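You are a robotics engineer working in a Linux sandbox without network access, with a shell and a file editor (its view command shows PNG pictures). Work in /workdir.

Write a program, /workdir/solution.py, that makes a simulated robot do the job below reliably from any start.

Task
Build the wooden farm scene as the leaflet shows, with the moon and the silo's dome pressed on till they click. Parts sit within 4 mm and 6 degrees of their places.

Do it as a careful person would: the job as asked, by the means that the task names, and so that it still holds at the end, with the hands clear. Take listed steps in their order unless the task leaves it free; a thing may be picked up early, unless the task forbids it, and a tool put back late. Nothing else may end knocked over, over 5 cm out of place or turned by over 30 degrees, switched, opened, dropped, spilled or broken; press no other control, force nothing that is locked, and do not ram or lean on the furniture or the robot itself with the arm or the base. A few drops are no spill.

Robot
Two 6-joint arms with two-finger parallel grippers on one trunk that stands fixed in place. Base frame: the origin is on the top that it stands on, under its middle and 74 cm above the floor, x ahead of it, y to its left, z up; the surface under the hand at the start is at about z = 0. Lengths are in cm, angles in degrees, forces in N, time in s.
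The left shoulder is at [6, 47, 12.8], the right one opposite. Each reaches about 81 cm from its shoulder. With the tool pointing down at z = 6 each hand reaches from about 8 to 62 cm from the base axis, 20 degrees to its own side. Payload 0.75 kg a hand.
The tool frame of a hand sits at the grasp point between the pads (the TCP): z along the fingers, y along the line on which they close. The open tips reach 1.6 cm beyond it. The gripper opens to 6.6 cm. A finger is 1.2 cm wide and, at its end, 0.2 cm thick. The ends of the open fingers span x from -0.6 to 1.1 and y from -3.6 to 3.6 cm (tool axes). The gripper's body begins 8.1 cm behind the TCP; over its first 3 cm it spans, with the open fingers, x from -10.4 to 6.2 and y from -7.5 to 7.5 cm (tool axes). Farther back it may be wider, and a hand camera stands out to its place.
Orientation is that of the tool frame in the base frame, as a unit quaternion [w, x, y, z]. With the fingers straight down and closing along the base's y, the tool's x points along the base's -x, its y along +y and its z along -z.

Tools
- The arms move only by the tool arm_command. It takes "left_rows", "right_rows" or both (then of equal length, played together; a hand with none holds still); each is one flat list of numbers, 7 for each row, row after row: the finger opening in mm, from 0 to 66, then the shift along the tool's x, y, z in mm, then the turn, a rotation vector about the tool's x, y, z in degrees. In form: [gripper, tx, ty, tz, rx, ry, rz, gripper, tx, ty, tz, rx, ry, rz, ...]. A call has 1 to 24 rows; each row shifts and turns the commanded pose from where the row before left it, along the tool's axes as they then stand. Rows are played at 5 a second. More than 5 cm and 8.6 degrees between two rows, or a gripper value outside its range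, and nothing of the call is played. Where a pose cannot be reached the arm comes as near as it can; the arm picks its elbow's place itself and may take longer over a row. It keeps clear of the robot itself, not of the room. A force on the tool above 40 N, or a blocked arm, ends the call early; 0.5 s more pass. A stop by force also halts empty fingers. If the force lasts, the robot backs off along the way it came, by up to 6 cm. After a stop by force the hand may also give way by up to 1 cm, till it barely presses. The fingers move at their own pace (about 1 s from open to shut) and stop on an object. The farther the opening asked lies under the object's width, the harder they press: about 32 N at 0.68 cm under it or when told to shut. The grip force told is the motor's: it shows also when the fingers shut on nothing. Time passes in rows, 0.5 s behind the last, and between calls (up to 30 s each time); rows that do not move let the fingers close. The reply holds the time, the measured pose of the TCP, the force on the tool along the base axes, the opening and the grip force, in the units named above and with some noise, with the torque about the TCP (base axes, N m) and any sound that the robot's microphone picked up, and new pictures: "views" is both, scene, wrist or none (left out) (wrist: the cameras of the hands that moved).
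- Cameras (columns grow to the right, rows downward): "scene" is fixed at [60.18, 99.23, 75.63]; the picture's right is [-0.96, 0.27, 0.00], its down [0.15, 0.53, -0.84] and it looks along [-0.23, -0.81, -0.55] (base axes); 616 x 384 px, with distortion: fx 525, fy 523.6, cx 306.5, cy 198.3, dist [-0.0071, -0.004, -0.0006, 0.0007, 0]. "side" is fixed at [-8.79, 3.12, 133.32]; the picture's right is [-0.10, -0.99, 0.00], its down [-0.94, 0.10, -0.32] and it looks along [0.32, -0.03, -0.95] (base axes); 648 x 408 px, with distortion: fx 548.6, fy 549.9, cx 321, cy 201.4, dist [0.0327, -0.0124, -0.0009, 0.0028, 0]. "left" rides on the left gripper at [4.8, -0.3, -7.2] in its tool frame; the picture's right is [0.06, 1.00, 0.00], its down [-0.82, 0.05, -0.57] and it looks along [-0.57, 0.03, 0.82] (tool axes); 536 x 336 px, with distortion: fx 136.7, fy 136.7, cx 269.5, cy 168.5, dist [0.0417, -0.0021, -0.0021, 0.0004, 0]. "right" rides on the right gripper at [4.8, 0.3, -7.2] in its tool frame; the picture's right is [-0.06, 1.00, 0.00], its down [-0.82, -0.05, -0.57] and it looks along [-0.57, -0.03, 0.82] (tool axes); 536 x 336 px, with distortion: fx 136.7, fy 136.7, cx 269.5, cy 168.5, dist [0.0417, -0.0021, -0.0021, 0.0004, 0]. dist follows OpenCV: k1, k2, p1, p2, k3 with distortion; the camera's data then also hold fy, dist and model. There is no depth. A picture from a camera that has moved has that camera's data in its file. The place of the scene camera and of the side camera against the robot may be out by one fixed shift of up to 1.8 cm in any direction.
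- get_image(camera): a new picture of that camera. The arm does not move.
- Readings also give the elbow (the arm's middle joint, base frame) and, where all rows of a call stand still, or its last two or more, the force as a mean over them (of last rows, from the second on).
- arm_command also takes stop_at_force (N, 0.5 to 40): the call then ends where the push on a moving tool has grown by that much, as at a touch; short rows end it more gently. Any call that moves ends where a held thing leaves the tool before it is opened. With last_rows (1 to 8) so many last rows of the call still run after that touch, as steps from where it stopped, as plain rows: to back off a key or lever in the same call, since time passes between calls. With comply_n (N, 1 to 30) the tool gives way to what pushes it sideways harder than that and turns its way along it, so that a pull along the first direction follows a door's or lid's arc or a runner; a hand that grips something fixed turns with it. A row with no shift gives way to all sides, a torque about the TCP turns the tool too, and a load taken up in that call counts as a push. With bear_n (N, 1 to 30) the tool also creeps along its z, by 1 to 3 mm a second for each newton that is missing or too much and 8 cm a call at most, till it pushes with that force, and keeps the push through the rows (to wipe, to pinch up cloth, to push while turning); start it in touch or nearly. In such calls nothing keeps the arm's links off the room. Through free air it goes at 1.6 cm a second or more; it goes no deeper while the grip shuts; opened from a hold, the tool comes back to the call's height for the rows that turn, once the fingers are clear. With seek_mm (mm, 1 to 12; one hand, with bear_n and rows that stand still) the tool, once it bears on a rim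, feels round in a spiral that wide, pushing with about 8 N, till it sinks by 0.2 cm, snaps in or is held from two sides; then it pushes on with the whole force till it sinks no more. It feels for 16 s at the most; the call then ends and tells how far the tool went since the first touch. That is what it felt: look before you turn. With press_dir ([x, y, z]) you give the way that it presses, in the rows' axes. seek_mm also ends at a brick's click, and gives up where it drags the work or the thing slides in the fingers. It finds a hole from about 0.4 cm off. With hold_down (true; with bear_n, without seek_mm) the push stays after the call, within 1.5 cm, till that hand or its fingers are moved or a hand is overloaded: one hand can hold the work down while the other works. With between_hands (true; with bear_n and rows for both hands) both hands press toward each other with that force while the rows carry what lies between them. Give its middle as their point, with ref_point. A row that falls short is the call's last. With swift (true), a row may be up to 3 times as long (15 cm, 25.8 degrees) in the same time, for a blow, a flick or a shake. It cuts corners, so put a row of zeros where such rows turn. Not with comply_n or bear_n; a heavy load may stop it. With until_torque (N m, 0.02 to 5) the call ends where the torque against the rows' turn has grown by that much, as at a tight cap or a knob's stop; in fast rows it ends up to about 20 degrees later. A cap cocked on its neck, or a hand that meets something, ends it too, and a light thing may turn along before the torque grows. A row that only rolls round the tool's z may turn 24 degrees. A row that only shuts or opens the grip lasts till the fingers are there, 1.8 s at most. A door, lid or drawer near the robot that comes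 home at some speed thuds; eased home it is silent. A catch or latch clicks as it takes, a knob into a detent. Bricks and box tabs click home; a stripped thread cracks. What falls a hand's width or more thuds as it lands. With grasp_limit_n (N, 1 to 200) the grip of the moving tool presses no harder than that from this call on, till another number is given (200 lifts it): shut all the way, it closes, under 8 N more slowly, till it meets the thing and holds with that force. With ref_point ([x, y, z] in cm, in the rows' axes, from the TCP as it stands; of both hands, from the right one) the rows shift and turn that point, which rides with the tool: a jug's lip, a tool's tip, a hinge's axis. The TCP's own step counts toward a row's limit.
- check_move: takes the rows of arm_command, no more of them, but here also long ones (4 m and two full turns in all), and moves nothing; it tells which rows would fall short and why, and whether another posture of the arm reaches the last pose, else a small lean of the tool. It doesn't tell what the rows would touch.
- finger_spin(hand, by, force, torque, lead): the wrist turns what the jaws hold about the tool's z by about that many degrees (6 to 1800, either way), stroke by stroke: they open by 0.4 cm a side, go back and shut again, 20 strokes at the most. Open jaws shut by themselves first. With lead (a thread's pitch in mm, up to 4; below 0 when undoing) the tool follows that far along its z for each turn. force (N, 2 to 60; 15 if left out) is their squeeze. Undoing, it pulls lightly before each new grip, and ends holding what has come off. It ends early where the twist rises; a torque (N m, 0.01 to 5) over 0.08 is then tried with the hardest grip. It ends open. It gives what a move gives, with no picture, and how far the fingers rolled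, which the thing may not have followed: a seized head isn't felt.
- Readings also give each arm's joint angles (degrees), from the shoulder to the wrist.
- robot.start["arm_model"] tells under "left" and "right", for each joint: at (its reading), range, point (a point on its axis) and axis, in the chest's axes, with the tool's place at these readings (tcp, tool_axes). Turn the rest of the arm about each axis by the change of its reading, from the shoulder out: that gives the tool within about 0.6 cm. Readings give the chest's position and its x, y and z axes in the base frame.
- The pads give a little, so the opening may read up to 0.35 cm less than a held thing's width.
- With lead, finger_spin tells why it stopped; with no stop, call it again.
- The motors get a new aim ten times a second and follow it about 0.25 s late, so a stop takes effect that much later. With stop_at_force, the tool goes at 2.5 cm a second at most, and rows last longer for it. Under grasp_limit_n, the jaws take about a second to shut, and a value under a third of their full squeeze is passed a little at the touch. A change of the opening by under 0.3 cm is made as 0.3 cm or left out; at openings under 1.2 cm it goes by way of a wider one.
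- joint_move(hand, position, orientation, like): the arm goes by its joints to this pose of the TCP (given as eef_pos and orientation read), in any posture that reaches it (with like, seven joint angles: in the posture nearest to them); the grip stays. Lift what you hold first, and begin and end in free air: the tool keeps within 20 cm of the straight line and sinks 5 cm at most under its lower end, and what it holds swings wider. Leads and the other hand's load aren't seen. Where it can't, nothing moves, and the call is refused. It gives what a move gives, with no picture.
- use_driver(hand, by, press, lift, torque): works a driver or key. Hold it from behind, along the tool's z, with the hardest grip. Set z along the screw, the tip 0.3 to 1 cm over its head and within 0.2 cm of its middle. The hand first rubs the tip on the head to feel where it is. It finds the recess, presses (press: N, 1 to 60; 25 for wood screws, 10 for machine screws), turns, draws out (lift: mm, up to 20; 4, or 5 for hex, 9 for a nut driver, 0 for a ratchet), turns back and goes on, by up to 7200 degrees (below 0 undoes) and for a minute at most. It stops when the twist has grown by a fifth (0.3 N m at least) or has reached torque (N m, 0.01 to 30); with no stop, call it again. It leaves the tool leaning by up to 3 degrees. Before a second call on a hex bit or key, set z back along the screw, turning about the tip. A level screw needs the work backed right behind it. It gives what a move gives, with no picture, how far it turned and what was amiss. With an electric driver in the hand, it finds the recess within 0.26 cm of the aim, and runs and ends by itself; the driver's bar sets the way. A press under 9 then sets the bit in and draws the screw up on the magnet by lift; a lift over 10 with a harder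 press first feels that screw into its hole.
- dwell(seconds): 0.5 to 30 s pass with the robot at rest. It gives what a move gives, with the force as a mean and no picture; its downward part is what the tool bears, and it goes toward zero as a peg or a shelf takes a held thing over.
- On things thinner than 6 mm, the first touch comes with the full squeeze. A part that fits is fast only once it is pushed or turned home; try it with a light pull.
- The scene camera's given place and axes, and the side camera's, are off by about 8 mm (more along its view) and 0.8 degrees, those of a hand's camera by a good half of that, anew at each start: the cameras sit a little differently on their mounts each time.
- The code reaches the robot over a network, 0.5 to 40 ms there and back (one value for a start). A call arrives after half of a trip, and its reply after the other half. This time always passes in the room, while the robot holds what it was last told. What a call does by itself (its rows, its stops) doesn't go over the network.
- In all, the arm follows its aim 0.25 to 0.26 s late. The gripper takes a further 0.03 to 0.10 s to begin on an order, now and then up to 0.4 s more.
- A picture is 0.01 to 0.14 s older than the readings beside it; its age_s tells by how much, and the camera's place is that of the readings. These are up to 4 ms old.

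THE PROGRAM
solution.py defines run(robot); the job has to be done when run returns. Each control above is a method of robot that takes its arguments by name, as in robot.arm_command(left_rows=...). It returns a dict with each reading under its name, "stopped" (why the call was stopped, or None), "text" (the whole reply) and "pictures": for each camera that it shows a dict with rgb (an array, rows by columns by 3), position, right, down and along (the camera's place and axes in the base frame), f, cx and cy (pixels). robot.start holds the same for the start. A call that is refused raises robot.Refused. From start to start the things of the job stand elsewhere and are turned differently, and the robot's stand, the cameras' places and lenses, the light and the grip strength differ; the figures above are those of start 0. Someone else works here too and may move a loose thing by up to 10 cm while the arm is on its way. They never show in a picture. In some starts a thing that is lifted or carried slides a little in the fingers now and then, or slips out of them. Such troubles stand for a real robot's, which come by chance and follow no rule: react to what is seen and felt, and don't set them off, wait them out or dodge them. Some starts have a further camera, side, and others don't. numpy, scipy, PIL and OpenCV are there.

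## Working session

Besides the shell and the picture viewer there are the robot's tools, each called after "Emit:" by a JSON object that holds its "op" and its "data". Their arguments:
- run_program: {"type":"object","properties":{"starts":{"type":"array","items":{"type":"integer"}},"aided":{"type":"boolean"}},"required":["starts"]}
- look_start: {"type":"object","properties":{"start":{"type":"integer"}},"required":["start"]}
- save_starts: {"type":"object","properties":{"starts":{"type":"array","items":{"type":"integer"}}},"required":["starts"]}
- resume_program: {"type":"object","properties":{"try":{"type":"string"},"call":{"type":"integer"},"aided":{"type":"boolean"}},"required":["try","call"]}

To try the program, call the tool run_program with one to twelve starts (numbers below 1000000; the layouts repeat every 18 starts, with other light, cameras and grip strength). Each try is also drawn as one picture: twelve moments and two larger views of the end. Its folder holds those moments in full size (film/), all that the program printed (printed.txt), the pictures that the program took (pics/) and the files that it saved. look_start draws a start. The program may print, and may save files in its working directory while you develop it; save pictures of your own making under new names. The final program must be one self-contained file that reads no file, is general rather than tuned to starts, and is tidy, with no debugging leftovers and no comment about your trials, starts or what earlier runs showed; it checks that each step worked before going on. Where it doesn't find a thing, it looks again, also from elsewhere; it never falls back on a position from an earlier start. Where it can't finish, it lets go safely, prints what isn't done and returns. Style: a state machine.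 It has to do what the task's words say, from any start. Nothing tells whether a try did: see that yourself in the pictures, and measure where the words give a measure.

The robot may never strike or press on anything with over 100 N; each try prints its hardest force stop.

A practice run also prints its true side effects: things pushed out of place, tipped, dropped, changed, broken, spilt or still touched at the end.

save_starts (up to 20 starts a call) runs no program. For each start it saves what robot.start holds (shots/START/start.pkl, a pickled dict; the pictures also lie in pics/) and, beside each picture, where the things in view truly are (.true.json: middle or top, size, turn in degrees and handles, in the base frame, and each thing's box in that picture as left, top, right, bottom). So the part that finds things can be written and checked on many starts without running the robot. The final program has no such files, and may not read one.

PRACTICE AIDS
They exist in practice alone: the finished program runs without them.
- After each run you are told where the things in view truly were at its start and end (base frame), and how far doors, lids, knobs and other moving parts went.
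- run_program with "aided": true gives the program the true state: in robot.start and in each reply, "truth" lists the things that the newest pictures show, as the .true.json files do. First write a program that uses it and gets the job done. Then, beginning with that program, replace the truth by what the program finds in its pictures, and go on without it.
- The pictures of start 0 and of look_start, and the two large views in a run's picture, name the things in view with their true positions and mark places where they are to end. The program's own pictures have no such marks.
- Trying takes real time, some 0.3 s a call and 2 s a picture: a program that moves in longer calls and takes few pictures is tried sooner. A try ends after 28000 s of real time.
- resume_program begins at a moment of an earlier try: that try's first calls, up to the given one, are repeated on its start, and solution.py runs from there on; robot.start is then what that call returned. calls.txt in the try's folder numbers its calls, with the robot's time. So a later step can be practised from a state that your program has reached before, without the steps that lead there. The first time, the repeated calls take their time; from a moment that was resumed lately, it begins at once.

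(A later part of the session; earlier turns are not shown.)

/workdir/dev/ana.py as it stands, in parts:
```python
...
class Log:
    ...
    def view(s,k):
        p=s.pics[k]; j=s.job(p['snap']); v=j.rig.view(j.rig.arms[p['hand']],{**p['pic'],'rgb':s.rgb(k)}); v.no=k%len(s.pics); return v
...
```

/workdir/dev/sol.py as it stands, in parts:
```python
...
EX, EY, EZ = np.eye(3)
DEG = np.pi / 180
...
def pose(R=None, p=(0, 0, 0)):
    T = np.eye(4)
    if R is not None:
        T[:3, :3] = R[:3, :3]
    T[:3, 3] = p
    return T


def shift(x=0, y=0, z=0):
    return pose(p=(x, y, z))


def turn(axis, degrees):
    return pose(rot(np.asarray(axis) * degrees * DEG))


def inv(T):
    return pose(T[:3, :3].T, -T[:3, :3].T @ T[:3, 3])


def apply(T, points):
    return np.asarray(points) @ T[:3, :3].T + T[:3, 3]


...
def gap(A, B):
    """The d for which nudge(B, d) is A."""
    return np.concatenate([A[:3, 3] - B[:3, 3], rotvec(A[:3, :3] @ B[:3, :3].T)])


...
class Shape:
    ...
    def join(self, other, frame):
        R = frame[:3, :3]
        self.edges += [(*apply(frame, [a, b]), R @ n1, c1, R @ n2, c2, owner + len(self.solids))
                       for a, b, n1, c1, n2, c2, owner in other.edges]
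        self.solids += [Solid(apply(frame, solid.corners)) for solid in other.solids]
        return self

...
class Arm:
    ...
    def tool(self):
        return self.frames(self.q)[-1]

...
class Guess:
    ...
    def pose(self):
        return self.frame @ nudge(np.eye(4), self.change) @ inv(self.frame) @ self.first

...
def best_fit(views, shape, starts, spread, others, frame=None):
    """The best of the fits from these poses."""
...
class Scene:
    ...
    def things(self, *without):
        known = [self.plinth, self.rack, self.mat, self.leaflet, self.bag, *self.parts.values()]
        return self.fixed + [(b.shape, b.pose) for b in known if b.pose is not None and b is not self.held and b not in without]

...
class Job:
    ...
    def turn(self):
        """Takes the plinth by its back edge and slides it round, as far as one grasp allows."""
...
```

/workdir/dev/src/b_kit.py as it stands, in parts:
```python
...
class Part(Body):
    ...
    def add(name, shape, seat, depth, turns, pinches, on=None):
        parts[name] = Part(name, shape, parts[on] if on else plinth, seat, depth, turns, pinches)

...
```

```bash
cd /workdir/dev && cat src/f_plan.py src/g_scene.py; cat sl.py
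```

```text
# ---------------------------------------------------------------- choosing grasps

STAND_OFF, LIFT = 5.0, 3.5 * EZ
Way = namedtuple("Way", "cost take put between aside", defaults=((), False))
Hold = namedtuple("Hold", "arm grasp")
MEETINGS = np.array([shift(x, y, z) @ turn(EZ, yaw) @ turn(EY, lean) for lean in (0, 30, -30, 60, -60, 90, -90)
                     for x, z in ((24, 22), (30, 28)) for y in (0, 8, -8) for yaw in range(0, 360, 20)])


class Grasp:
    """A way to hold a part; tool is the tool's pose in the part's axes."""

    def __init__(self, tool, pinch, cost=0.0):
        self.tool, self.pinch, self.width, self.cost = tool, pinch, pinch[2], cost


def squared(hold, former):
    """The hold nearest to this one that the former can become by sliding and turning between the pads."""
    x, _, z, _, pitch, _ = gap(hold @ inv(former), np.eye(4))
    return shift(x, 0, z) @ turn(EY, pitch / DEG) @ former


def hand_bodies(tool, width):
    return [(FINGERS[side], tool @ shift(y=side * width / 2)) for side in FINGERS] + [(PALM, tool)]


def grasps(part, pinches=None):
    """The ways to hold a part. A board is held by its edges only as it has to be when it lies flat: with the very tips."""
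    found, itself = [], Obstacles([(part.shape, np.eye(4))])
    for pinch in pinches or part.pinches:
        point, axis, _ = pinch
        edgewise, inward = part.name in SLOTS and not axis[1], EY if axis[2] else -EZ
        closings = (axis, -axis) if len(part.turns) == 1 or axis[2] else (axis,)
        for slant, ahead, closing in itertools.product(range(-171, 181, 9), (1.42,) if edgewise else (0.3, 0.75, 1.2), closings):
            tool = pose(np.array([np.cross(closing, inward), closing, inward]).T, point) @ turn(EY, slant) @ shift(-0.25, 0, -ahead)
            pad = apply(tool, [(0.25, 0, z) for z in np.arange(TIP, -0.8, -0.1)])
            bite = 0.1 * sum(solid.distance(pad - (point @ axis) * axis * (not axis[2])) < 0 for solid in part.shape.solids).sum()
            lever = norm((point - part.shape.centre)[:2]) * (0.06 if part.shape.radius > 4 else 0.3)
            if (not edgewise or abs(tool[1, 2]) > 0.98) and itself.clearance([(PALM, tool)], 0.5) >= 0.5:
                found.append(Grasp(tool, pinch, 1.6 / bite - 0.66 + 0.5 * min(2, (slant / 60) ** 2) + lever))
    return found


class Stance:
    """An arm at a part: the part's pose, how wide the fingers may open there, and how awkward it is."""

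    def __init__(self, arm, grasp, place, obstacles, lift):
        self.arm, self.grasp, self.place, self.tool = arm, grasp, place, place @ grasp.tool
        self.cost, self.opening = np.inf, None
        backed = arm.solve(np.array([self.tool @ shift(z=-back) for back in (0, 1.5, 3, STAND_OFF)]))
        lifted = arm.solve(np.array([shift(*lift * share) @ self.tool for share in (0.5, 1)]))
        effort, room, elbow_room = strain(np.vstack([backed, lifted])).max(), 1.5, 3.0
        for spare in (0.5, 1.2, 2.2) if np.isfinite(effort) else ():
            opening = min(WIDEST, grasp.width + spare)
            for q, width in zip([*backed, *lifted], [opening] * 4 + [grasp.width] * 2 * (spare == 0.5)):
                links = arm.bodies(q, width)
                room = obstacles.clearance(links[:2], room, 0)
                if room > 0 and spare == 0.5:
                    elbow_room = obstacles.clearance(links[2:], elbow_room, 0.3)
                if room <= 0 or elbow_room <= 0.3:
                    return
            cost = effort + 0.3 / (room + 0.1) + 0.6 / elbow_room + 0.5 / spare
            if cost < self.cost:
                self.cost, self.opening = cost, opening


class Station:
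    """The poses, all equally good, in which a part may be taken or set down, and the best stance for each grasp."""

    def __init__(self, places, obstacles, lift):
        self.places, self.obstacles, self.lift = np.reshape(places, (-1, 4, 4)), obstacles, np.array(lift)
        self.known, self.special = {}, {}

    def efforts(self, arm, grasp):
        return strain(arm.solve(self.places @ grasp.tool)) + 0.61

    def stance(self, arm, grasp):
        if (arm, grasp) not in self.known:
            best, efforts = None, self.efforts(arm, grasp)
            for k in np.argsort(efforts)[:14]:
                if efforts[k] < (best.cost - 0.1 if best else np.inf):
                    stance = Stance(arm, grasp, self.places[k], self.special.get(arm, self.obstacles), self.lift)
                    if stance.cost < (best.cost if best else np.inf):
                        best = stance
            self.known[arm, grasp] = best
        return self.known[arm, grasp]


def carries(arms, options, stations, most=1):
    """The best ways to serve all these stations with one arm and one grasp, as (cost, stances)."""
    hopes = [(grasp.cost + sum(s.efforts(arm, grasp).min(initial=np.inf) for s in stations), arm, grasp) for arm in arms for grasp in options]
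    found = []
    for hope, arm, grasp in sorted(hopes, key=lambda h: h[0]):
        if hope >= (found[most - 1][0] - 0.05 * len(found) / most if len(found) >= most else np.inf):
            break
        stances = list(itertools.takewhile(bool, (station.stance(arm, grasp) for station in stations)))
        if len(stances) == len(stations):
            found = sorted(found + [(grasp.cost + sum(s.cost for s in stances), stances)], key=lambda f: f[0])
    return found[:most]


def towing(arms, path, obstacles):
    """The arm and the grasp on the plinth that get farthest along this path, and how far that is."""
    options = []
    for arm, tips, side, slant in itertools.product(arms, PLINTH_GRIPS, (0, 180), range(-30, 31, 10)):
        grasp = tips @ turn(EZ, side) @ turn(EY, 180 + slant) @ shift(-0.3, 0, -TIP)
        efforts = []
        for place in path:
            joints = arm.solve(np.array([place @ grasp @ shift(z=-back) for back in (0, STAND_OFF)]))
            if strain(joints).max() > 1 or obstacles.clearance(arm.bodies(joints[0], WIDEST), 1) < 1:
                break
            efforts.append(strain(joints).max())
        options.append((len(efforts) - max(efforts, default=0) - abs(slant) / 10, arm, grasp, len(efforts)))
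    return max(options, key=lambda option: option[0])[1:]


def relay(takes, puts, places, obstacles, in_air):
    """The best change from one of the grasps that take a part to one that puts it, at one of these poses.

    In the air one hand passes it to the other. Returns [(cost, the four stances)], or [].
    """
    def apart(a, b):
        still = Obstacles(hand_bodies(a.tool, a.width))
        return all(still.clearance(hand_bodies(b.tool @ shift(z=-back), b.width + 1.2), 0.3, 0.25) > 0.25 for back in (0, 2.5, STAND_OFF))

    def effort(stance):
        tools = places @ stance.grasp.tool
        both = sum(strain(stance.arm.solve(tools @ shift(z=-back))) for back in (0, STAND_OFF))
        return np.where(in_air | (tools[:, 2, 2] < -0.3), both / 2, np.inf)

    @functools.cache
    def there(own, k, other):
        helper = other.arm.bodies(other.arm.solve(places[k] @ other.grasp.tool, within=False), other.grasp.width) if other else []
        return Stance(own.arm, own.grasp, places[k], obstacles.plus(helper), LIFT * (not in_air))

    places, best, tried = np.array(places).reshape(-1, 4, 4), [], 0
    efforts = {stance: effort(stance) for _, (stance,) in takes + puts}
    pairs = [(a + b + (efforts[take] + efforts[put]).min(initial=np.inf), a + b, take, put)
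             for a, (take,) in takes for b, (put,) in puts if take.arm is not put.arm or not in_air]
    for hope, cost, take, put in sorted(pairs, key=lambda pair: pair[0]):
        if hope + 1.7 + tried / 100 >= (best[0][0] if best else np.inf) or tried > 3000:
            break
        if in_air and not (apart(take.grasp, put.grasp) and apart(put.grasp, take.grasp)):
            continue
        both = efforts[take] + efforts[put]
        for k in np.argsort(both, kind="stable")[:min(25, np.isfinite(both).sum())]:
            middle = there(take, k, in_air and put), there(put, k, in_air and take)
            total, tried = cost + middle[0].cost + middle[1].cost, tried + 1
            if total < (best[0][0] if best else np.inf):
                best = [(total, [take, *middle, put])]
            if total < hope + 1.9:
                break
    return best


# ---------------------------------------------------------------- what stands where

SQUARE = 8
BUILDING_SITE = np.array([33, 0.5, DECK])


class Scene:
    """What is known of the things on the table. unseen is room that has not been looked at yet."""

    def __init__(self):
        self.plinth = Body(plinth_shape())
        self.parts = kit(self.plinth)
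        self.rack, self.mat, self.leaflet, self.bag = (Body(shape) for shape in (rack_shape(), *table_things()))
        self.fixed, self.held = fixtures(), None
        self.unseen = [(Shape().box(width, depth, 0, height, "table", at).done(50), np.eye(4)) for *at, width, depth, height in
                       ((40, 0, 72, 80, 10), (80, 0, 40, 200, 30), (45, 0, 60, 90, 17), (25, -66, 120, 10, 80))]

    def things(self, *without):
        known = [self.plinth, self.rack, self.mat, self.leaflet, self.bag, *self.parts.values()]
        return self.fixed + [(b.shape, b.pose) for b in known if b.pose is not None and b is not self.held and b not in without]

    def bodies(self):
        return self.things() + self.unseen

    @property
    def missing(self):
        return [part for part in self.parts.values() if part.pose is None]

    def move(self, body, place):
        """Notes a new pose for a body and for all that is seated on it."""
        for part in self.parts.values():
            if part.seated and part.carrier is body:
                self.move(part, place @ inv(body.pose) @ part.pose)
        body.pose = place

    def refind_plinth(self, views):
        """Fits the plinth, with all that stands on it, where it was or else round about; tells whether it is found."""
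        plinth, built = self.plinth, [part for part in self.parts.values() if part.seated]
        whole, others = Shape(), self.things(plinth, *built)
        for body in (plinth, *built):
            whole.join(body.shape, inv(plinth.pose) @ body.pose)
        guesses = [best_fit(views, whole.done(), [level(plinth.pose, DECK)], (1, 1, 0.03, 0.1, 0.1, 5), others)]
        for x, y in [(0, 0), *circle(0, 0, 5, 6), *circle(0, 0, 10, 12)] if guesses[0].quality < 0.55 else ():
            guesses.append(Guess(whole, shift(x, y) @ guesses[0].first, (3, 3, 0.03, 0.1, 0.1, 15)))
            fit(views, guesses[-1:], others, (30, 20, 12, 8, 5, 3, 2, 1.5), 3)
        best = max(guesses, key=lambda guess: guess.quality)
        note("plinth", guesses[0].quality, best.quality, gap(best.pose, plinth.pose) / DEGS)
        found = best.quality > LIKE and best.expected > 80
        if found:
            self.move(plinth, best.pose)
        return found

    def floor(self, points):
        """The height of the table, the mat or the plinth under each of these points."""
        def over(body):
            solid = body.shape.solids[0]
            return (np.abs(apply(inv(body.pose), points) - solid.centre) < solid.high - solid.centre)[..., :2].all(-1)

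        return np.where(over(self.plinth), DECK, MAT * over(self.mat))

    def ground(self, *without, pitch=0.7):
        """Points of the floor on which nothing is known to stand."""
        points = np.mgrid[3:68:pitch, -52:48:pitch, 0:1.0].reshape(3, -1).T
        points[:, 2] = self.floor(points)
        return points[distance(points + 0.8 * EZ, self.things(*without)) > 0.3]

    def identify(self, views, least):
        """Finds in these views the parts that have no pose, the plainest first."""
        found, fresh = {part: (1, None) for part in self.missing}, set()
        while found:
            part = max(found, key=lambda p: max(found[p][0], least * (p not in fresh)))
            if part not in fresh:
                found[part] = search(part, views, self.ground(self.rack), self.things())
                fresh.add(part)
            elif found[part][0] < least:
                break
            else:
                note("found", part.name, found[part][0], len(views), found[part][1][:3, 3], round(tilt_of(found[part][1])))
                merit, part.pose = found.pop(part)
                part.doubtful = merit < PLAIN
                fresh = {p for p in fresh & set(found) if found[p][0] > 0.7 and norm(apply(found[p][1], p.shape.centre) - part.centre) > 3}

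    def clearings(self, part):
        """Poses in which a part would rest free on level ground, not behind the plinth; the last spot suits the left arm."""
        points = self.ground(part, pitch=3)
        room = distance(points + EZ, self.things(part, self.mat)[1:]) - part.shape.radius
        mat = self.mat.shape.solids[0]
        rim = np.abs((np.abs(apply(inv(self.mat.pose), points) - mat.centre) - (mat.high - mat.centre))[:, :2].max(1))
        merit = np.minimum(room, 5) - norm(points - (28, -24, 0)) / 12
        x, y, z = apply(inv(self.plinth.pose), points).T
        swept = np.minimum(np.hypot(x, y), norm(points - BUILDING_SITE)) < self.plinth.shape.radius + part.shape.radius + 2
        barred = swept if abs(self.askew) > SQUARE else (z > -1) | ((y > 8) & (np.abs(x) < 22))
        merit[(room < 1.5) | (rim < part.shape.radius) | barred] = -np.inf
        spots = []
        while len(spots) < 5 and np.isfinite(merit.max()):
            spots.append(points[merit.argmax()])
            merit[(norm(points - spots[-1]) < 7) | ((len(spots) == 4) & (points[:, 1] < -8))] = -np.inf
        stable = rests(part)[1:2] if part.name in HOLES else rests(part)[:None if tilt_of(part.pose) > 45 else 1]
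        return [shift(*spot) @ turn(EZ, yaw) @ rest for rest in stable for spot in spots for yaw in range(0, 360, 15)]

    @property
    def askew(self):
        """By how many degrees the plinth has to turn to face the same way as the boards."""
        return wrap(yaw_of(self.rack.pose) - yaw_of(self.plinth.pose))

    def swing(self):
        """The poses through which the plinth best slides to face the robot, and the loose parts that are in its way."""
        def room(body, yaw, centres):
            skin = apply(body.pose, np.vstack([solid.skin for solid in body.shape.solids]))
            local = (skin[skin[:, 2] < DECK + 1, None] - centres) @ turn(EZ, yaw)[:3, :3]
            return norm(np.maximum(np.abs(local[..., :2]) - self.plinth.shape.solids[0].high[:2], 0)).min(0, initial=9)

        start = self.plinth.pose
        spots = start[:3, 3] + np.mgrid[-9:10, -9:10, 0:1].reshape(3, -1).T
        steps = norm(spots[:, None] - spots)
        steps[steps > 1.5] = np.inf
        yaws = yaw_of(start) + np.pad(np.linspace(0, self.askew, int(abs(self.askew) / 5) + 2), 5, "edge")
        cost, before = np.where(norm(spots - start[:3, 3]) < 0.5, 0, np.inf), []
        for yaw in yaws:
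            before.append((cost + steps).argmin(1))
            cost = (cost + steps).min(1)
            for name, body in (("rack", self.rack), *self.parts.items()):
                cost += (200 if name in ("rack", *RACK) else 20 if name in HOLES else 6) * np.maximum(0, 1 - room(body, yaw, spots) / 2.5) ** 2
        chain = [(cost + norm(spots - BUILDING_SITE) ** 2).argmin()]
        for links in before[:0:-1]:
            chain.insert(0, links[chain[0]])
        blocking = [part for part in self.parts.values() if min(room(part, yaw, spots[[k]]) for yaw, k in zip(yaws, chain)) < 1]
        return [shift(*spots[k]) @ turn(EZ, yaw) for yaw, k in zip(yaws, chain)], blocking

    def source(self, part, things):
        """The resting part amid these things, with the ground at the height at which the part was measured."""
        ground = self.fixed[0][0], self.mat.shape
        rise = distance(apply(part.pose, part.shape.corners), [thing for thing in things if thing[0] in ground]).min()
        things = [(shape, shift(z=min(rise, 0.4) * (shape in ground)) @ T) for shape, T in things]
        return Station(part.pose @ part.turns, Obstacles(things), LIFT)

    def target(self, part):
        """The part's seat, amid the things as they will stand when its turn has come."""
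        earlier = [p for p in itertools.takewhile(lambda p: p is not part, self.parts.values()) if not p.seated]
        obstacles = Obstacles(self.things(part, *earlier) + [(p.shape, p.goal) for p in earlier])
        return Station(part.goal @ part.turns, obstacles, part.goal[:3, 2] * (part.depth + 1.5))

    def shut_in(self, part, arms):
        """Whether the sky, once it stands, would make this part hard to take."""
        x, y, _ = apply(inv(self.plinth.pose), part.centre)
        if part.name in SLOTS or abs(x) > 18 or y < 8:
            return False
        target = self.target(part)
        found = carries(arms, grasps(part), [self.source(part, target.obstacles.bodies), target])
        return not found or found[0][0] > (7 if part.name in HOLES else 4.5)

    def way(self, part, arms, target, early):
        """The best way to bring a part, resting or held, to the target or first aside; if early, only aside.

        Aside is a clearing, or for a board the other hand.
        """
        def each_pinch(station, most):
            return sum((carries([arm], [g for g in options if g.pinch is pinch], [station], most)
                        for arm in arms for pinch in part.pinches), [])

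        options, obstacles = grasps(part), Obstacles(self.things(part))
        source, meetings = self.source(part, obstacles.bodies), MEETINGS @ shift(*-part.shape.centre)
        holds = [Hold(arm, Grasp(inv(arm.hold), arm.grasp.pinch)) for arm in arms if arm.load]
        if early:
            ways = []
        elif holds:
            ways = [Way(cost, hold, put) for hold in holds for cost, (put,) in carries([hold.arm], [hold.grasp], [target])]
        else:
            ways = [Way(cost, *stances) for cost, stances in carries(arms, options, [source, target])]
        for most, bearable in ((10, 7), (200, 11)):
            if all(way.cost > bearable for way in ways):
                takes, puts = [(0, [hold]) for hold in holds] or each_pinch(source, most), each_pinch(target, most)
                for cost, (take, *between, put) in [] if early else relay(takes, puts, meetings, obstacles, True):
                    ways.append(Way(cost, take, put, between))
                for cost, (take, put, *_) in [] if part.name in SLOTS else relay(takes, puts, self.clearings(part), obstacles, False):
                    ways.append(Way(cost + 1, take, put, aside=True))
        if not ways and not early and part.name in SLOTS:
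            spare = [(g.cost, [Hold(arm, g)]) for arm in arms for g in options if g.pinch is part.pinches[-1] and g.cost < 1.5]
            for cost, (take, *between, put) in relay(sorted(takes, key=lambda t: t[0])[:20], spare, meetings, obstacles, True):
                ways.append(Way(cost, take, put, between, aside=True))
        if not ways and (early or holds):
            return self.way_out(part, arms)
        return min(ways, key=lambda way: way.cost, default=None)

    def way_out(self, part, arms):
        """Any way to bring a part, resting or held, to a clearing."""
        obstacles = Obstacles(self.things(part))
        stations, options = [Station([shift(z=0.4) @ T for T in self.clearings(part)], obstacles, LIFT)], grasps(part)
        if self.held:
            arms = [arm for arm in arms if arm.load]
            options = [Grasp(inv(arm.hold), arm.grasp.pinch) for arm in arms]
        else:
            stations.insert(0, self.source(part, obstacles.bodies))
        return next((Way(cost, stances[0], stances[-1], aside=True) for cost, stances in carries(arms, options, stations)), None)
import glob,sys,re
for d in sorted(sum((glob.glob(f'/workdir/runs/{r}_*') for r in sys.argv[1:]),[])):
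    o=[];fresh=False
    for l in open(d+'/notes.txt'):
        w=l.replace('[',' ').replace(']',' ').split()
        if not w: continue
        if w[0]=='==': part=' '.join(w[2:-4]); st=w[1]
        if w[0]=='grip': fresh=True
        if 'left the tool' in l: o.append(f'SLIP {part}')
        if w[:2]==['in','hand'] and fresh:
            fresh=False; v=list(map(float,w[4:10]))
            if abs(v[0])>.33 or abs(v[2])>.33 or abs(v[4])>4: o.append(f'{part} {v[0]} {v[2]} {v[4]}')
        if w[0]=='SETBACK' and ('not where' in l or 'moved' in l) and w[1]!='LOCATE': o.append('MOVED '+part)
    print(d.split('/')[-1],'; '.join(o))
```

```bash
cd /workdir/dev && cat src/d_see.py
```

```text
# ---------------------------------------------------------------- seeing

# Each colour as the mean and the spread of log brightness, log red/green and log blue/green.
COLOURS = {
    "grass": ((4.55, -0.49, -0.74), (0.35, 0.09, 0.14)),
    "fir": ((4.0, -0.43, -0.7), (0.27, 0.15, 0.14)),
    "moss": ((4.15, -0.3, -0.74), (0.3, 0.12, 0.12)),
    "pine": ((3.95, -0.42, -0.43), (0.3, 0.18, 0.1)),
    "lime": ((4.35, 0.05, -1.28), (0.3, 0.07, 0.25)),
    "teal": ((4.42, -0.78, 0.0), (0.35, 0.28, 0.08)),
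    "navy": ((3.8, 0.01, 0.28), (0.3, 0.07, 0.09)),
    "red": ((4.35, 1.0, -0.3), (0.4, 0.19, 0.12)),
    "maroon": ((4.27, 0.63, -0.33), (0.35, 0.11, 0.11)),
    "soil": ((4.1, 0.8, -0.42), (0.35, 0.18, 0.12)),
    "orange": ((4.45, 0.75, -0.85), (0.3, 0.14, 0.18)),
    "bark": ((3.7, 0.5, -0.5), (0.3, 0.18, 0.2)),
    "hole": ((3.8, -0.1, -0.6), (0.35, 0.25, 0.25)),
    "black": ((3.75, 0.06, -0.1), (0.3, 0.08, 0.1)),
    "slate": ((4.27, 0.04, 0.0), (0.27, 0.045, 0.06)),
    "grey": ((4.68, 0.06, -0.07), (0.35, 0.055, 0.07)),
    "white": ((5.1, 0.08, -0.15), (0.3, 0.05, 0.07)),
    "cream": ((5.36, 0.04, -0.12), (0.25, 0.05, 0.07)),
    "sand": ((5.1, 0.19, -0.43), (0.25, 0.06, 0.07)),
    "wood": ((4.8, 0.25, -0.42), (0.4, 0.1, 0.14)),
    "mat": ((4.75, 0.2, -0.275), (0.25, 0.03, 0.04)),
    "table": ((5.15, 0.13, -0.215), (0.22, 0.022, 0.035)),
}

# The resemblance from which a part counts as found for want of a better match, and as plainly found.
LIKE, PLAIN = 0.45, 0.62
# The pixels within which a fit looks for edges, round by round: by contrast alone, or by colour first.
APPROACHES = (3, 3, 2, 1.5), (8, 5, 3, 2, 1.5)


def likeness(tone, colour, distinct=False, shaded=False):
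    """From 0 to 1, how much these tones look like colour: if distinct, rather than like the ground; if shaded, in any light."""
    def off(name):
        apart, spread = tone - COLOURS[name][0], np.array(COLOURS[name][1])
        if shaded:
            spread = spread + np.clip(-apart[..., :1], 0.1, 1) * [0.3, 0.06, 0.08]
        return ((apart / spread) ** 2).sum(-1)

    if colour not in COLOURS:
        return np.zeros(tone.shape[:-1])
    own = off(colour)
    alike = 1 / (1 + (own / 9) ** 3)
    return alike / (1 + np.exp(np.clip(own - np.minimum(off("mat"), off("table")) + 3, -40, 40) / 2)) if distinct else alike


class View:
    """A picture from a hand's camera; screens are the bodies of the robot that may hide things in it."""

    def __init__(self, picture, place, screens, tint=0, slack=(0.04, 0.15)):
        self.pose, self.screens, self.slack = place, screens, slack
        self.focal = np.array([picture["f"], picture.get("fy", picture["f"])])
        self.middle = np.array([picture["cx"], picture["cy"]]) - 0.5
        self.bend = np.array(picture.get("dist", np.zeros(5)), float)
        rgb = np.float32(picture["rgb"])
        self.size = np.array(rgb.shape[1::-1])
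        self.light = cv2.GaussianBlur((rgb / 255) ** 2, (0, 0), 0.5)
        r, g, b = np.moveaxis(np.log(cv2.GaussianBlur(rgb, (0, 0), 0.6) + 10), 2, 0)
        self.tone = np.float32(np.dstack([(r + g + b) / 3, r - g, b - g]) - tint)

    def project(self, points, place=None):
        local = apply(inv(self.pose if place is None else place), points)
        x, y = np.moveaxis(local[..., :2] / np.maximum(local[..., 2:], 0.01), -1, 0)
        k1, k2, p1, p2, k3 = self.bend
        far = np.maximum(1, np.hypot(x, y) / 3)
        x, y = x / far, y / far
        r = x * x + y * y
        grow = 1 + r * (k1 + r * (k2 + r * k3))
        return self.middle + self.focal * np.stack([x * grow + 2 * p1 * x * y + p2 * (r + 2 * x * x),
                                                    y * grow + p1 * (r + 2 * y * y) + 2 * p2 * x * y], -1)

    def rays(self, pixels):
        flat = cv2.undistortPoints(((pixels - self.middle) / self.focal).reshape(-1, 1, 2), np.eye(3), self.bend)
        return unit(np.insert(flat.reshape(-1, 2), 2, 1, axis=1)) @ self.pose[:3, :3].T

    def inside(self, pixels, border=4):
        return ((pixels > border) & (pixels < self.size - 1 - border)).all(-1)


def sample(image, pixels):
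    return cv2.remap(image, np.float32(pixels), None, cv2.INTER_CUBIC, borderMode=cv2.BORDER_REPLICATE)


def distance(points, bodies):
    return np.min([solid.distance(apply(inv(T), points)) for shape, T in bodies for solid in shape.solids], 0)


def unhidden(eye, points, bodies, grow=0.08):
    free = np.ones(len(points), bool)
    if len(points):
        middle = points.mean(0)
        way, size = middle - eye, norm(points - middle).max()
        for shape, T in bodies:
            to = apply(T, shape.centre) - eye
            if norm(to - way * np.clip(to @ way / (way @ way), 0, 1)) < shape.radius + size + 2 * grow:
                start, rays = apply(inv(T), eye), (points - eye) @ T[:3, :3]
                for solid in shape.solids:
                    free &= (1 - solid.entry(start, rays, grow)) * norm(rays) < 0.25
    return free


class Edges:
    """The edges of a shape that a camera at place should show, and what its picture has near them."""

    def __init__(self, view, place, shape, T, others, step=2):
        self.view, self.place = view, place
        eye = apply(inv(T), place[:3, 3])
        rays = shape.points - eye
        facing = (shape.normals * rays[:, None]).sum(2) < 0
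        outline = facing[:, 0] != facing[:, 1]
        i = np.flatnonzero(outline | (facing[:, 0] & shape.marked))
        at = view.project(apply(T, shape.points[i]), place)
        along = (view.project(apply(T, shape.points[i] + 0.01 * shape.along[i]), place) - at) / 0.01
        keep = view.inside(at)
        keep &= np.diff(np.floor(np.cumsum(norm(along) * shape.length[i] * keep) / step), prepend=0) > 0
        i, at, along = i[keep], at[keep], along[keep]
        self.world = apply(T, shape.points[i])
        keep = unhidden(place[:3, 3], self.world, view.screens, 0.15) & unhidden(place[:3, 3], self.world, others)
        for number, solid in enumerate(shape.solids):
            keep &= (shape.owner[i] == number) | (solid.entry(eye, rays[i], -0.005) > 0.995)
        i, self.at, self.world = i[keep], at[keep], self.world[keep]
        self.own, self.outline = shape.points[i], outline[i]
        onward = np.where(outline[i, None], shape.normals[i].sum(1), shape.inward[i, 1])
        across = unit(along[keep] @ [[0, 1], [-1, 0]])
        way = ((view.project(apply(T, self.own + 0.01 * onward), place) - self.at) * across).sum(1)
        self.across = across * np.where(way < 0, -1, 1)[:, None]
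        self.before = shape.colours[i, 1 - facing[i, 0]]
        self.beyond = np.where(outline[i], "", shape.colours[i, 1])
        self.boldness = np.where(self.before == self.beyond, 0.25, 1)

    def evidence(self, steps, distinct=False):
        tone = sample(self.view.tone, self.at[:, None] + steps[:, None] * self.across[:, None])
        found = np.zeros((2, *tone.shape[:2]))
        for side, colours in enumerate((self.before, self.beyond)):
            for colour in set(colours):
                found[side, colours == colour] = likeness(tone[colours == colour], colour, distinct, not distinct)
        return found

    def match_colour(self, reach):
        """Finds, across each edge, where the one colour gives way to the other."""
        steps = np.arange(-14.5, 15) * reach / 10
        before, beyond = self.evidence(steps, True)
        total = np.cumsum(np.pad(before - beyond, ((0, 0), (1, 0))), 1)
        drop = (2 * total[:, 5:-5] - total[:, :-10] - total[:, 10:]) / 5
        places = np.arange(-10, 11) * reach / 10
        best = (drop * np.exp(-0.3 * (places / reach) ** 2)).argmax(1)
        self.miss, self.weight = places[best], drop[np.arange(len(best)), best].clip(0, 1) ** 2

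    def match_contrast(self, reach):
        """Finds, across each edge, the steepest change that has the right colour beside it."""
        steps = np.arange(-reach - 1.5, reach + 1.6, 0.5)
        line = self.at[:, None] + steps[:, None] * self.across[:, None]
        light = sum(sample(self.view.light, line + k * (self.across @ [[0, 1], [-1, 0]])[:, None]) for k in (-0.8, 0, 0.8)) / 3
        shade = 255 * np.sqrt(light.clip(0))
        slope, contrast = norm(light[:, 3:] - light[:, :-3]), norm(shade[:, 4:-1] - shade[:, 1:-4])
        places = steps[1:-4] + 0.75
        (inner, _), (outer, beyond) = self.evidence(places - 1.5), self.evidence(places + 1.5)
        right = np.maximum(inner, beyond)
        right = np.where((self.before == self.beyond)[:, None], inner * beyond, right * (1 - 0.5 * outer * inner))
        peak = (slope[:, 1:-1] >= slope[:, 2:]) & (slope[:, 1:-1] > slope[:, :-2])
        merit = peak * np.sqrt(contrast) * (0.15 + right) * np.exp(-0.5 * (places / reach) ** 2)
        row, best = np.arange(len(merit)), merit.argmax(1)
        a, b, c = (slope[row, best + k] for k in range(3))
        self.miss = places[best] + 0.25 * np.clip((a - c) / (a - 2 * b + c - 1e-6), -1, 1)
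        self.weight = peak[row, best] * np.clip((contrast[row, best] - 5) / 15, 0, 1) * np.clip(0.15 + 1.5 * right[row, best], 0, 1)

    def match(self, reach):
        self.miss = self.weight = np.zeros(len(self.at))
        if len(self.at):
            (self.match_colour if reach > 3 else self.match_contrast)(reach)
        return self

    @property
    def borne_out(self):
        return (self.boldness * self.weight / (1 + (self.left / 0.8) ** 4)).sum()

    def rates(self):
        """The pixels across each edge for a cm along each base axis."""
        moved = self.view.project(self.world + 1e-3 * np.eye(3)[:, None], self.place)
        return ((moved - self.at) * self.across).sum(2).T / 1e-3


class Guess:
    """Where a shape is thought to be, and by how many cm and degrees that may be out in the axes of frame."""

    def __init__(self, shape, place, spread, frame=None):
        self.shape, self.first, self.change = shape, place, np.zeros(6)
        self.frame = shift(*place[:3, 3]) if frame is None else frame
        self.spread = np.array(spread) * [1, 1, 1, DEG, DEG, DEG] + 1e-6
        self.edges = []

    @property
    def pose(self):
        return self.frame @ nudge(np.eye(4), self.change) @ inv(self.frame) @ self.first

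    @property
    def expected(self):
        return sum(edges.boldness.sum() for edges in self.edges)

    @property
    def borne_out(self):
        return sum(edges.borne_out for edges in self.edges)

    @property
    def quality(self):
        """The share of the expected edges that the pictures bear out."""
        return self.borne_out / (self.expected + 5)


def fit(views, guesses, others, reaches, step=2, places=None):
    """Moves the guesses, and the cameras within their slack, till the edges agree. Returns the cameras' places."""
    spread = np.concatenate([g.spread for g in guesses] + [np.repeat(v.slack, 3) * [1, 1, 1, DEG, DEG, DEG] for v in views])
    places = places or [view.pose for view in views]
    state = np.concatenate([g.change for g in guesses] + [gap(place, view.pose) for place, view in zip(places, views)])
    for reach in reaches:
        blocks, found = [], []
        for k, guess in enumerate(guesses):
            rest = [(g.shape, g.pose) for g in guesses if g is not guess] + list(others)
            guess.edges = [Edges(v, place, guess.shape, guess.pose, rest, step).match(reach) for v, place in zip(views, places)]
            pivot, axes = apply(guess.frame, guess.change[:3]), guess.frame[:3, :3]
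            for m, edges in enumerate(guess.edges, len(guesses)):
                rates, block = edges.rates(), np.zeros((len(edges.at), len(state)))
                block[:, 6 * k:6 * k + 6] = np.hstack([rates @ axes, np.cross(edges.world - pivot, rates) @ axes])
                block[:, 6 * m:6 * m + 6] = -np.hstack([rates, np.cross(edges.world - edges.place[:3, 3], rates)])
                blocks.append(block)
                found.append(edges)
        J, change = np.vstack(blocks), np.zeros(len(state))
        miss, weight = np.concatenate([e.miss for e in found]), np.concatenate([e.weight for e in found])
        for scale in np.maximum(0.4, reach * np.array([1, 0.7, 0.5, 0.35, 0.3])):
            trust = weight / (1 + ((miss - J @ change) / scale) ** 2) ** 2 / max(0.6, reach / 4) ** 2
            H = J.T @ (J * trust[:, None]) + np.diag(spread ** -2)
            change = np.linalg.solve(H, J.T @ (trust * miss) - state / spread ** 2)
        state = state + change
        for edges, block in zip(found, blocks):
            edges.left = edges.miss - block @ change
        for k, guess in enumerate(guesses):
            guess.change = state[6 * k:6 * k + 6]
        places = [nudge(view.pose, d) for view, d in zip(views, state.reshape(-1, 6)[len(guesses):])]
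    return places


def best_fit(views, shape, starts, spread, others, frame=None):
    """The best of the fits from these poses."""
    guesses = []
    for start, reaches in itertools.product(starts, APPROACHES):
        guesses.append(Guess(shape, start, spread, shift(*apply(start, shape.centre)) if frame is None else frame))
        fit(views, guesses[-1:], others, reaches)
    return max(guesses, key=lambda guess: guess.quality)


def hole_evidence(place, views):
    """From -1 to 1, whether the views that face the back of a disc in this pose show a dark hole in it."""
    spots = apply(place, [(0, 0, 0)] + [(*p, 0) for p in circle(0, 0, 1, 6)])
    shades = [sample(v.tone, v.project(spots)[None])[0, :, 0] for v in views if unit(spots[0] - v.pose[:3, 3]) @ place[:3, 2] > 0.4]
    return np.clip(sum((np.median(shade[1:]) - shade[0]) / 0.1 - 1 for shade in shades), -1, 1)


def refind(part, place, views, others):
    """Fits a part near this pose, whichever way up it is: resting level, unless the views tell otherwise."""
    def merit(guess):
        sunk = max(0, -0.3 - apply(guess.pose, part.shape.corners)[:, 2].min())
        hole = 0.2 * hole_evidence(guess.pose, views) if part.name == "moon" else 0
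        return guess.expected * (guess.quality - 0.3 - sunk + hole + 0.02 * guess.pose[2, 2])

    spread = 1, 1, 0.3, 5, 5, 10
    free = max((best_fit(views, part.shape, [place @ flip], spread, others) for flip in part.flips), key=merit)
    if free.quality < 0.7:
        starts = [shift(*way * 1.2 * axis) @ free.pose for axis in np.eye(3) for way in (1, -1)]
        free = max(free, best_fit(views, part.shape, starts, spread, others), key=merit)
    if tilt_of(free.pose) > 8 or part.name in RACK or part.name in HOLES:
        return free
    flat = best_fit(views, part.shape, [level(free.pose, free.pose[2, 3])], (1, 1, 0.3, 0.4, 0.4, 10), others)
    return flat if flat.quality > free.quality - 0.04 else free


def green_patch(view):
    """The largest patch of grass at the plinth's height: its area, and its middle and turn as a pose."""
    cell = 0.25
    ground = np.insert(np.dstack(np.meshgrid(np.arange(5, 62, cell), np.arange(-40, 40, cell))), 2, DECK, axis=2)
    pixels = view.project(ground)
    green = np.uint8(view.inside(pixels) & (likeness(sample(view.tone, pixels), "grass") > 0.5))
    green = cv2.morphologyEx(cv2.morphologyEx(green, cv2.MORPH_CLOSE, np.ones((5, 5))), cv2.MORPH_OPEN, np.ones((9, 9)))
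    outlines = cv2.findContours(green, cv2.RETR_EXTERNAL, cv2.CHAIN_APPROX_SIMPLE)[0]
    if not outlines:
        return 0, None
    largest = max(outlines, key=cv2.contourArea)
    middle, _, angle = cv2.minAreaRect(largest)
    return cv2.contourArea(largest) * cell ** 2, shift(*(ground[0, 0, :2] + np.array(middle) * cell), DECK) @ turn(EZ, angle)


def sight_plinth(view, shape, expected=None):
    """Fits the plinth in a view whose own pose is doubtful. Returns the best guess, or None."""
    def attempt(place):
        guess = Guess(shape, place, np.zeros(6))
        fit([view], [guess], [], (30, 20, 12, 8, 5, 3, 2, 1.5), 3)
        return guess

    view.slack = 2, 5
    best = None if expected is None else attempt(expected)
    if best is None or best.quality < 0.7:
        area, place = green_patch(view)
        if area > 60:
            best = max((attempt(place @ turn(EZ, 90 * k)) for k in range(4)), key=lambda guess: guess.quality)
    return best if best and best.quality > 0.55 and best.expected > 100 else None


def colour_cast(views, mat, others):
    """How far a camera's tones lie from the usual ones, judged on these points of the mat."""
    tones = []
    for view in views:
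        pixels, eye = view.project(mat), view.pose[:3, 3]
        seen = view.inside(pixels) & unhidden(eye, mat + 0.3 * EZ, view.screens + others) & (norm(mat - eye) < 45)
        tones.append(sample(view.tone, pixels[None])[0, seen])
    return np.median(np.vstack(tones), 0) - (4.8, 0.2, -0.265)


def rests(part):
    """The poses in which a part lies still with its middle over the origin, the upright one first."""
    hulls = [ConvexHull(solid.corners) for solid in part.shape.solids]
    weight = np.average([solid.corners.mean(0) for solid in part.shape.solids], 0, [hull.volume for hull in hulls])
    planes = np.unique(ConvexHull(part.shape.corners).equations.round(4), axis=0)
    found, kinds = [], []
    for *down, offset in planes[np.argsort(planes[:, 2])]:
        under = weight - np.multiply(down, weight @ down + offset)
        down = np.array([np.hypot(*down[:2]), 0, down[2]] if part.round else down)
        if (planes[:, :3] @ under + planes[:, 3]).max() < 0.01 and all(norm(down - other) > 0.4 for other in kinds):
            kinds.append(down)
            axis = np.cross(down, -EZ)
            T = pose(rot((unit(axis) if norm(axis) > 1e-3 else EY) * np.arccos(np.clip(-down[2], -1, 1))))
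            found.append(shift(*-apply(T, part.shape.centre)[:2], -offset) @ T)
    return found


def showing(views, point, others, most=4):
    """Those of these views that show point from near by and from different sides."""
    ways = {v: v.pose[:3, 3] - point for v in views
            if v.inside(v.project(point), 8) and unhidden(v.pose[:3, 3], point[None], v.screens + others)[0]}
    chosen, taken = [], [EZ]
    while ways and len(chosen) < most:
        chosen.append(max(ways, key=lambda v: min(0.6, 0.1 + norm(unit(ways[v]) - taken).min()) / norm(ways[v]) ** 2))
        taken.append(unit(ways.pop(chosen[-1])))
    return chosen


def blots(views, colour, radius, points, most):
    """Those of these points at which the views best agree on a blot of this colour and size."""
    total, weights = np.zeros(len(points)), np.full(len(points), 0.5 / 35 ** 3)
    for view in views:
        sums = cv2.integral(likeness(view.tone, colour, True))
        pixels, way = view.project(points), points - view.pose[:3, 3]
        half = np.sqrt(sum((view.project(points + radius * axis) - pixels) ** 2 for axis in np.eye(3)))

        def mean(scale):
            (a, b), (c, d) = (np.clip(pixels + k * scale * half + 0.5, 0, view.size).round().astype(int).T for k in (-1, 1))
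            return (sums[d, c] - sums[b, c] - sums[d, a] + sums[b, a]) / np.maximum((c - a) * (d - b), 1)

        weight = view.inside(pixels) * unhidden(view.pose[:3, 3], points, view.screens, 0.3) / norm(way) ** 3
        total += weight * (mean(0.7) - mean(2))
        weights += weight
    merit, found = total / weights, []
    while len(found) < most and merit.max() > 0.05:
        found.append(merit.argmax())
        merit[norm(points - points[found[-1]]) < 2.5] = 0
    return found


def resemblance(guess, colour):
    """How well a fitted guess shows both its edges and its colour."""
    inner, palette = [], {colour} | guess.shape.paints - {"black"}
    for e in guess.edges:
        own = e.at[e.outline & (e.before == colour)]
        if len(own):
            tones = sample(e.view.tone, (own + (own.mean(0) - own) * 0.35)[None])[0]
            inner.append(np.max([likeness(tones, c) + likeness(tones, c, shaded=True) for c in palette], 0) / 2)
    return guess.quality * np.sqrt(np.concatenate(inner).mean()) if inner else 0


def front_evidence(part, views, others):
    """Above zero if a building shows its door or its bare back as its pose has them, below zero if it is turned round."""
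    *spots, contrast = (np.array(entry) for entry in FRONTS[part.name])
    evidence = 0
    for view, (sign, T) in itertools.product(views, ((1, part.pose), (-1, part.pose @ turn(EZ, 180)))):
        eye, groups = view.pose[:3, 3], [apply(T, points) for points in spots]
        facing = unit(groups[0].mean(0) - eye) @ T[:3, 1]
        seen = [view.inside(view.project(points)) & unhidden(eye, points, view.screens + others) for points in groups]
        if facing > 0.25 and min(share.mean() for share in seen) > 0.35:
            mark, wall = (sample(view.tone, view.project(points[share])[None])[0].mean(0) for points, share in zip(groups, seen))
            evidence += sign * facing * np.clip((mark - wall) @ contrast / (contrast @ contrast) - 0.4, -0.4, 0.4)
    return evidence


def search(part, views, ground, others):
    """Looks for a part on these points of the ground. Returns its resemblance and its pose."""
    def merit(guess):
        sunk = max(0, max(-0.4, spot[2] - 1) - apply(guess.pose, part.shape.corners)[:, 2].min())
        free = distance(apply(guess.pose, [part.bulk.centre]), others)[0] > 0
        misled = sum(norm(lead - spot) < 5 for lead in part.false_leads)
        return free * (resemblance(guess, part.colour) - 0.06 * bool(number) - 0.1 * misled - sunk)

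    best = 0, None
    spread, reaches = ((1, 1, 0.6, 8, 8, 15), (10, 7, 5, 3, 3)) if part.name in SLOTS else ((1, 1, 0.3, 4, 4, 15), (5, 3, 3))
    for number, rest in enumerate(rests(part)):
        *middle, height = apply(rest, part.bulk.centre)
        span = 1 if part.round and abs(rest[2, 2]) > 0.99 else 180 if number == 0 and part.name not in SLOTS else 360
        for spot in ground[blots(views, part.colour, np.median(part.bulk.high - part.bulk.low) / 2, ground + height * EZ, 4 if number else 7)]:
            near = showing(views, spot + height * EZ, others)
            guesses = [Guess(part.shape, shift(*spot) @ turn(EZ, yaw) @ inv(shift(*middle)) @ rest, spread, shift(*spot + height * EZ))
                       for yaw in range(0, span, 30) if near]
            for guess in guesses:
                fit(near, [guess], others, reaches, 3)
            for guess in sorted(guesses, key=lambda g: -g.quality)[:2]:
                fit(near, [guess], others, (3, 2, 2, 1.5))
                if number and max(0.3, best[0] - 0.05) < merit(guess) < PLAIN:
                    guess = max(guess, refind(part, guess.pose, near, others), key=merit)
                best = max(best, (merit(guess), guess.pose), key=lambda b: b[0])
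        if best[0] > PLAIN:
            break
    return best


def sight_rack(views, parts, others):
    """Finds the row of holders by the boards that stand in them. Returns the best guess."""
    cell, low = 0.5, np.array([0, -60])
    ground = np.mgrid[0:150, 0:240].transpose(1, 2, 0) * cell + low
    origins, yaws = ground[40:120:2, 30:210:2].reshape(-1, 2), np.arange(0, 360, 6)
    merit, filled = np.zeros((len(yaws), len(origins))), Shape()
    for name, at in RACK.items():
        filled.join(parts[name].shape, shift(*at, MAT))
    for name, height, span in (("sky", 12.5, (-10, 10)), ("wide hill", 7.5, (-10, 10)),
                               ("green hill", 4.5, (-4.5, 2)), ("ploughed hill", 4.2, (-2.5, 4.5))):
        seen = []
        for view in views:
            pixels = view.project(np.insert(ground, 2, height, axis=2))
            seen.append(view.inside(pixels) * likeness(sample(view.tone, pixels), parts[name].colour))
        seen = np.log(np.mean(seen, 0) + 0.1)
        for (k, yaw), x in itertools.product(enumerate(yaws), np.linspace(*span, 7)):
            i, j = ((origins + apply(turn(EZ, yaw), (RACK[name][0] + x, RACK[name][1], 0))[:2] - low) / cell).round().astype(int).T
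            merit[k] += seen[i, j]
    k, i = np.unravel_index(merit.argmax(), merit.shape)
    guess = Guess(filled.done(), shift(*origins[i]) @ turn(EZ, yaws[k]), (2, 2, 0.1, 0.1, 0.1, 6))
    fit(views, [guess], others, (10, 6, 4, 3, 2, 1.5), 3)
    return guess
```

```bash
cd /workdir/dev && cat > ih.py <<'E'
import glob,sys,collections,numpy as np
Q=collections.defaultdict(list); W=collections.defaultdict(list)
for d in sorted(sum((glob.glob(f'/workdir/runs/{r}_*') for r in sys.argv[1:]),[])):
    for l in open(d+'/notes.txt'):
        w=l.replace('[',' ').replace(']',' ').split()
        if not w: continue
        if w[0]=='==': part=' '.join(w[2:-4]); st=w[1]
        if w[:2]==['in','hand'] and not d.endswith('start100'): Q[part].append((float(w[2]),d.split('start')[-1]))
        if w[0]=='grip': W[part].append(float(w[1]))
for p,q in Q.items(): q.sort(); print(p,len(q),'med',q[len(q)//2][0],q[:5],'w',min(W[p]),np.median(W[p]),max(W[p]))
E
python3 ih.py 040 041
```

```text
sky 70 med 0.72 [(0.49, '85'), (0.52, '85'), (0.52, '88'), (0.59, '94'), (0.62, '103')] w 0.5 0.52 0.53
moon 24 med 0.77 [(0.61, '88'), (0.68, '90'), (0.75, '101'), (0.75, '103'), (0.75, '82')] w 3.2 3.26 3.3
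wide hill 53 med 0.88 [(0.8, '101'), (0.8, '94'), (0.81, '103'), (0.81, '83'), (0.81, '95')] w 0.55 0.56 0.58
ploughed hill 91 med 0.81 [(0.47, '101'), (0.59, '87'), (0.64, '84'), (0.65, '84'), (0.68, '101')] w 0.47 0.48 0.5
green hill 55 med 0.73 [(0.59, '84'), (0.59, '85'), (0.6, '85'), (0.61, '83'), (0.65, '101')] w 0.47 0.48 0.5
house 49 med 0.72 [(0.58, '89'), (0.6, '89'), (0.62, '87'), (0.62, '97'), (0.63, '84')] w 3.08 4.09 4.14
silo 47 med 0.74 [(0.58, '102'), (0.59, '89'), (0.6, '84'), (0.62, '102'), (0.63, '102')] w 2.41 2.44 2.46
barn 52 med 0.83 [(0.69, '85'), (0.69, '88'), (0.7, '90'), (0.71, '95'), (0.72, '86')] w 3.47 4.875 4.91
house roof 50 med 0.68 [(0.45, '88'), (0.5, '85'), (0.52, '88'), (0.57, '83'), (0.57, '89')] w 3.51 3.52 3.54
dome 49 med 0.78 [(0.7, '82'), (0.71, '93'), (0.71, '94'), (0.73, '85'), (0.73, '85')] w 2.72 2.76 2.79
barn roof 54 med 0.75 [(0.59, '88'), (0.61, '88'), (0.61, '92'), (0.61, '93'), (0.62, '103')] w 3.89 3.915 3.93
tall fir 50 med 0.6 [(0.45, '101'), (0.45, '101'), (0.45, '103'), (0.46, '85'), (0.5, '103')] w 2.11 2.13 2.16
left fir 61 med 0.69 [(0.42, '97'), (0.43, '102'), (0.43, '84'), (0.44, '90'), (0.52, '101')] w 2.07 2.12 2.15
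right fir 50 med 0.64 [(0.41, '89'), (0.48, '85'), (0.49, '101'), (0.49, '96'), (0.5, '103')] w 2.07 2.11 2.16
autumn tree 65 med 0.77 [(0.59, '101'), (0.59, '84'), (0.6, '84'), (0.62, '89'), (0.65, '102')] w 2.41 2.6 2.63
cow 59 med 0.47 [(0.27, '101'), (0.32, '101'), (0.32, '93'), (0.33, '101'), (0.35, '101')] w 0.47 0.48 0.5
left fence 52 med 0.75 [(0.63, '88'), (0.67, '95'), (0.68, '84'), (0.68, '89'), (0.7, '103')] w 0.47 0.48 0.5
right fence 53 med 0.82 [(0.64, '88'), (0.77, '89'), (0.77, '94'), (0.78, '103'), (0.79, '89')] w 0.47 0.48 0.5
```

```bash
cd /workdir/dev && cat > t1.py <<'E'
from ana import *
L=Log('041_start100')
seen=set()
for f in L.fits:
    if f['by']!='find_in_hand' or f['part']!='green hill' or f['calls'] in seen: continue
    seen.add(f['calls']); ks=[n for n,_,_ in f['edges'][0]]
    vs=[L.view(k) for k in ks]; j=L.j; arm=j.rig.arms['left']; part=j.part
    if len(seen)==1: hold0=arm.hold
    vs[0].slack,vs[1].slack=(0.01,0.03),(0.1,0.25)
    loose=(0.4,0.04,0.4,.7,5,.7); pad=shift(.3,0,1); t=time.time()
    gs=[best_fit(vs,part.shape,[arm.tool@pad@turn(EY,a)@inv(pad)@hold0],loose,j.scene.things(),arm.tool) for a in range(-150,151,10)]
    g=max(gs,key=lambda g:g.quality)
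    print(f['calls'],round(time.time()-t,1),' '.join('%2d'%(100*g.quality) for g in gs),'|',round(g.expected),[round(e.borne_out/(e.boldness.sum()+1),2) for e in g.edges],apply(inv(g.pose)@arm.tool,(.3,0,1.6)),round(gap(inv(arm.tool)@g.pose@inv(hold0),np.eye(4))[4]/DEG))
    if len(seen)>12: break
print(apply(inv(hold0),(.3,0,1.6)),inv(hold0))
E
python3 t1.py | cut -c1-260
```

```text
435 2.0  6  6  7  6  7 14 16 17  8 10 13 12 12 17 13 14 17 17 16 15 25 19 19 19 20 34 31 31 24 20 17 | 138 [np.float64(0.46), np.float64(0.22)] [-4.09 -0.03  5.78] 100
450 1.9 15 14 14 11  6 11 12  9  8 10 10  9 15 17 17 18 25 16 17 18 17 16 27 38 74 64 64 29 19 22 16 | 143 [np.float64(0.7), np.float64(0.81)] [-4.52  0.01  7.05] 95
460 2.0 17  9 11 11  9 10  3  9  8  5 11 12 16 23 27 24 25 26 24 26 23 25 25 26 77 66 69 36 32 22 18 | 151 [np.float64(0.71), np.float64(0.86)] [-4.54 -0.    7.03] 97
473 2.0 15 22 23 13  6  8  9  7  8  9 15 18 19 23 26 25 27 26 27 29 28 24 27 30 72 70 72 38 36 26 16 | 153 [np.float64(0.57), np.float64(0.89)] [-4.44 -0.01  6.77] 98
488 1.9  8 13 19  8  7  3  9 10  9 12 10 13 17 15 15 17 18 20 20 23 25 27 27 26 74 73 72 29 25 20 15 | 157 [np.float64(0.62), np.float64(0.88)] [-4.23 -0.02  6.55] 101
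505 2.0 31 24 13 12  9  9  5 10 10  9 11 12 13 17 21 20 19 17 23 24 25 24 26 25 71 72 71 35 31 18 17 | 138 [np.float64(0.6), np.float64(0.88)] [-4.08 -0.01  6.51] 101
508 1.9 14 10  0 10  6  2  1  3  2 13 13 13 18 18 18 21 21 18 19 23 25 28 28 28 29 72 72 41 39 37 20 | 160 [np.float64(0.62), np.float64(0.83)] [-4.28 -0.01  6.51] 101
517 1.9  0  0  0  0  0  0  0  2  0  1  0  2  2  4  2  3  4  7  5  5  7  9 12 13 10  5 49 48 14 10  9 | 150 [np.float64(0.02), np.float64(0.87)] [-5.09 -0.06  6.59] 113
527 1.8 14 17 21  9  8  4  2  3 16 25 26 34 37 33 31 27 25 30 31 22 23 24 23 22 22 25 35 44 30 27 11 | 140 [np.float64(0.79), np.float64(0.19)] [-3.78 -0.02  6.33] 108
544 1.9 11 13 12  9 21 25 21 13  8 12 14 17 24 24 22 23 21 25 20 22 22 25 27 26 30 33 58 64 36 33 16 | 99 [np.float64(0.62), np.float64(0.78)] [-4.57 -0.03  6.74] 107
547 1.8 20 24 26 28 30 22  1  7 16 21 25 23 25 26 33 33 31 21 23 23 23 22 19 22 23 32 45 63 33 33 17 | 122 [np.float64(0.65), np.float64(0.66)] [-4.41 -0.01  6.79] 105
562 2.0 15 16 12  9  5  3  1  1  2  7 10 15 19 20 13 16 27 26 25 31 24 21 23 33 70 67 68 70 40 37 26 | 116 [np.float64(0.62), np.float64(0.88)] [-4.46 -0.    6.47] 107
582 2.0 18 19 12  9 10  5  2  3  7 10 12 16 19 23 25 14 18 18 20 37 33 39 28 39 70 69 70 70 42 30 17 | 119 [np.float64(0.65), np.float64(0.82)] [-4.28 -0.01  6.74] 106
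[-3.79  0.    4.94] [[-0.45  0.    0.89 -5.08]
 [ 0.    1.    0.    0.  ]
 [-0.89  0.   -0.45  5.93]
 [ 0.    0.    0.    1.  ]]
```

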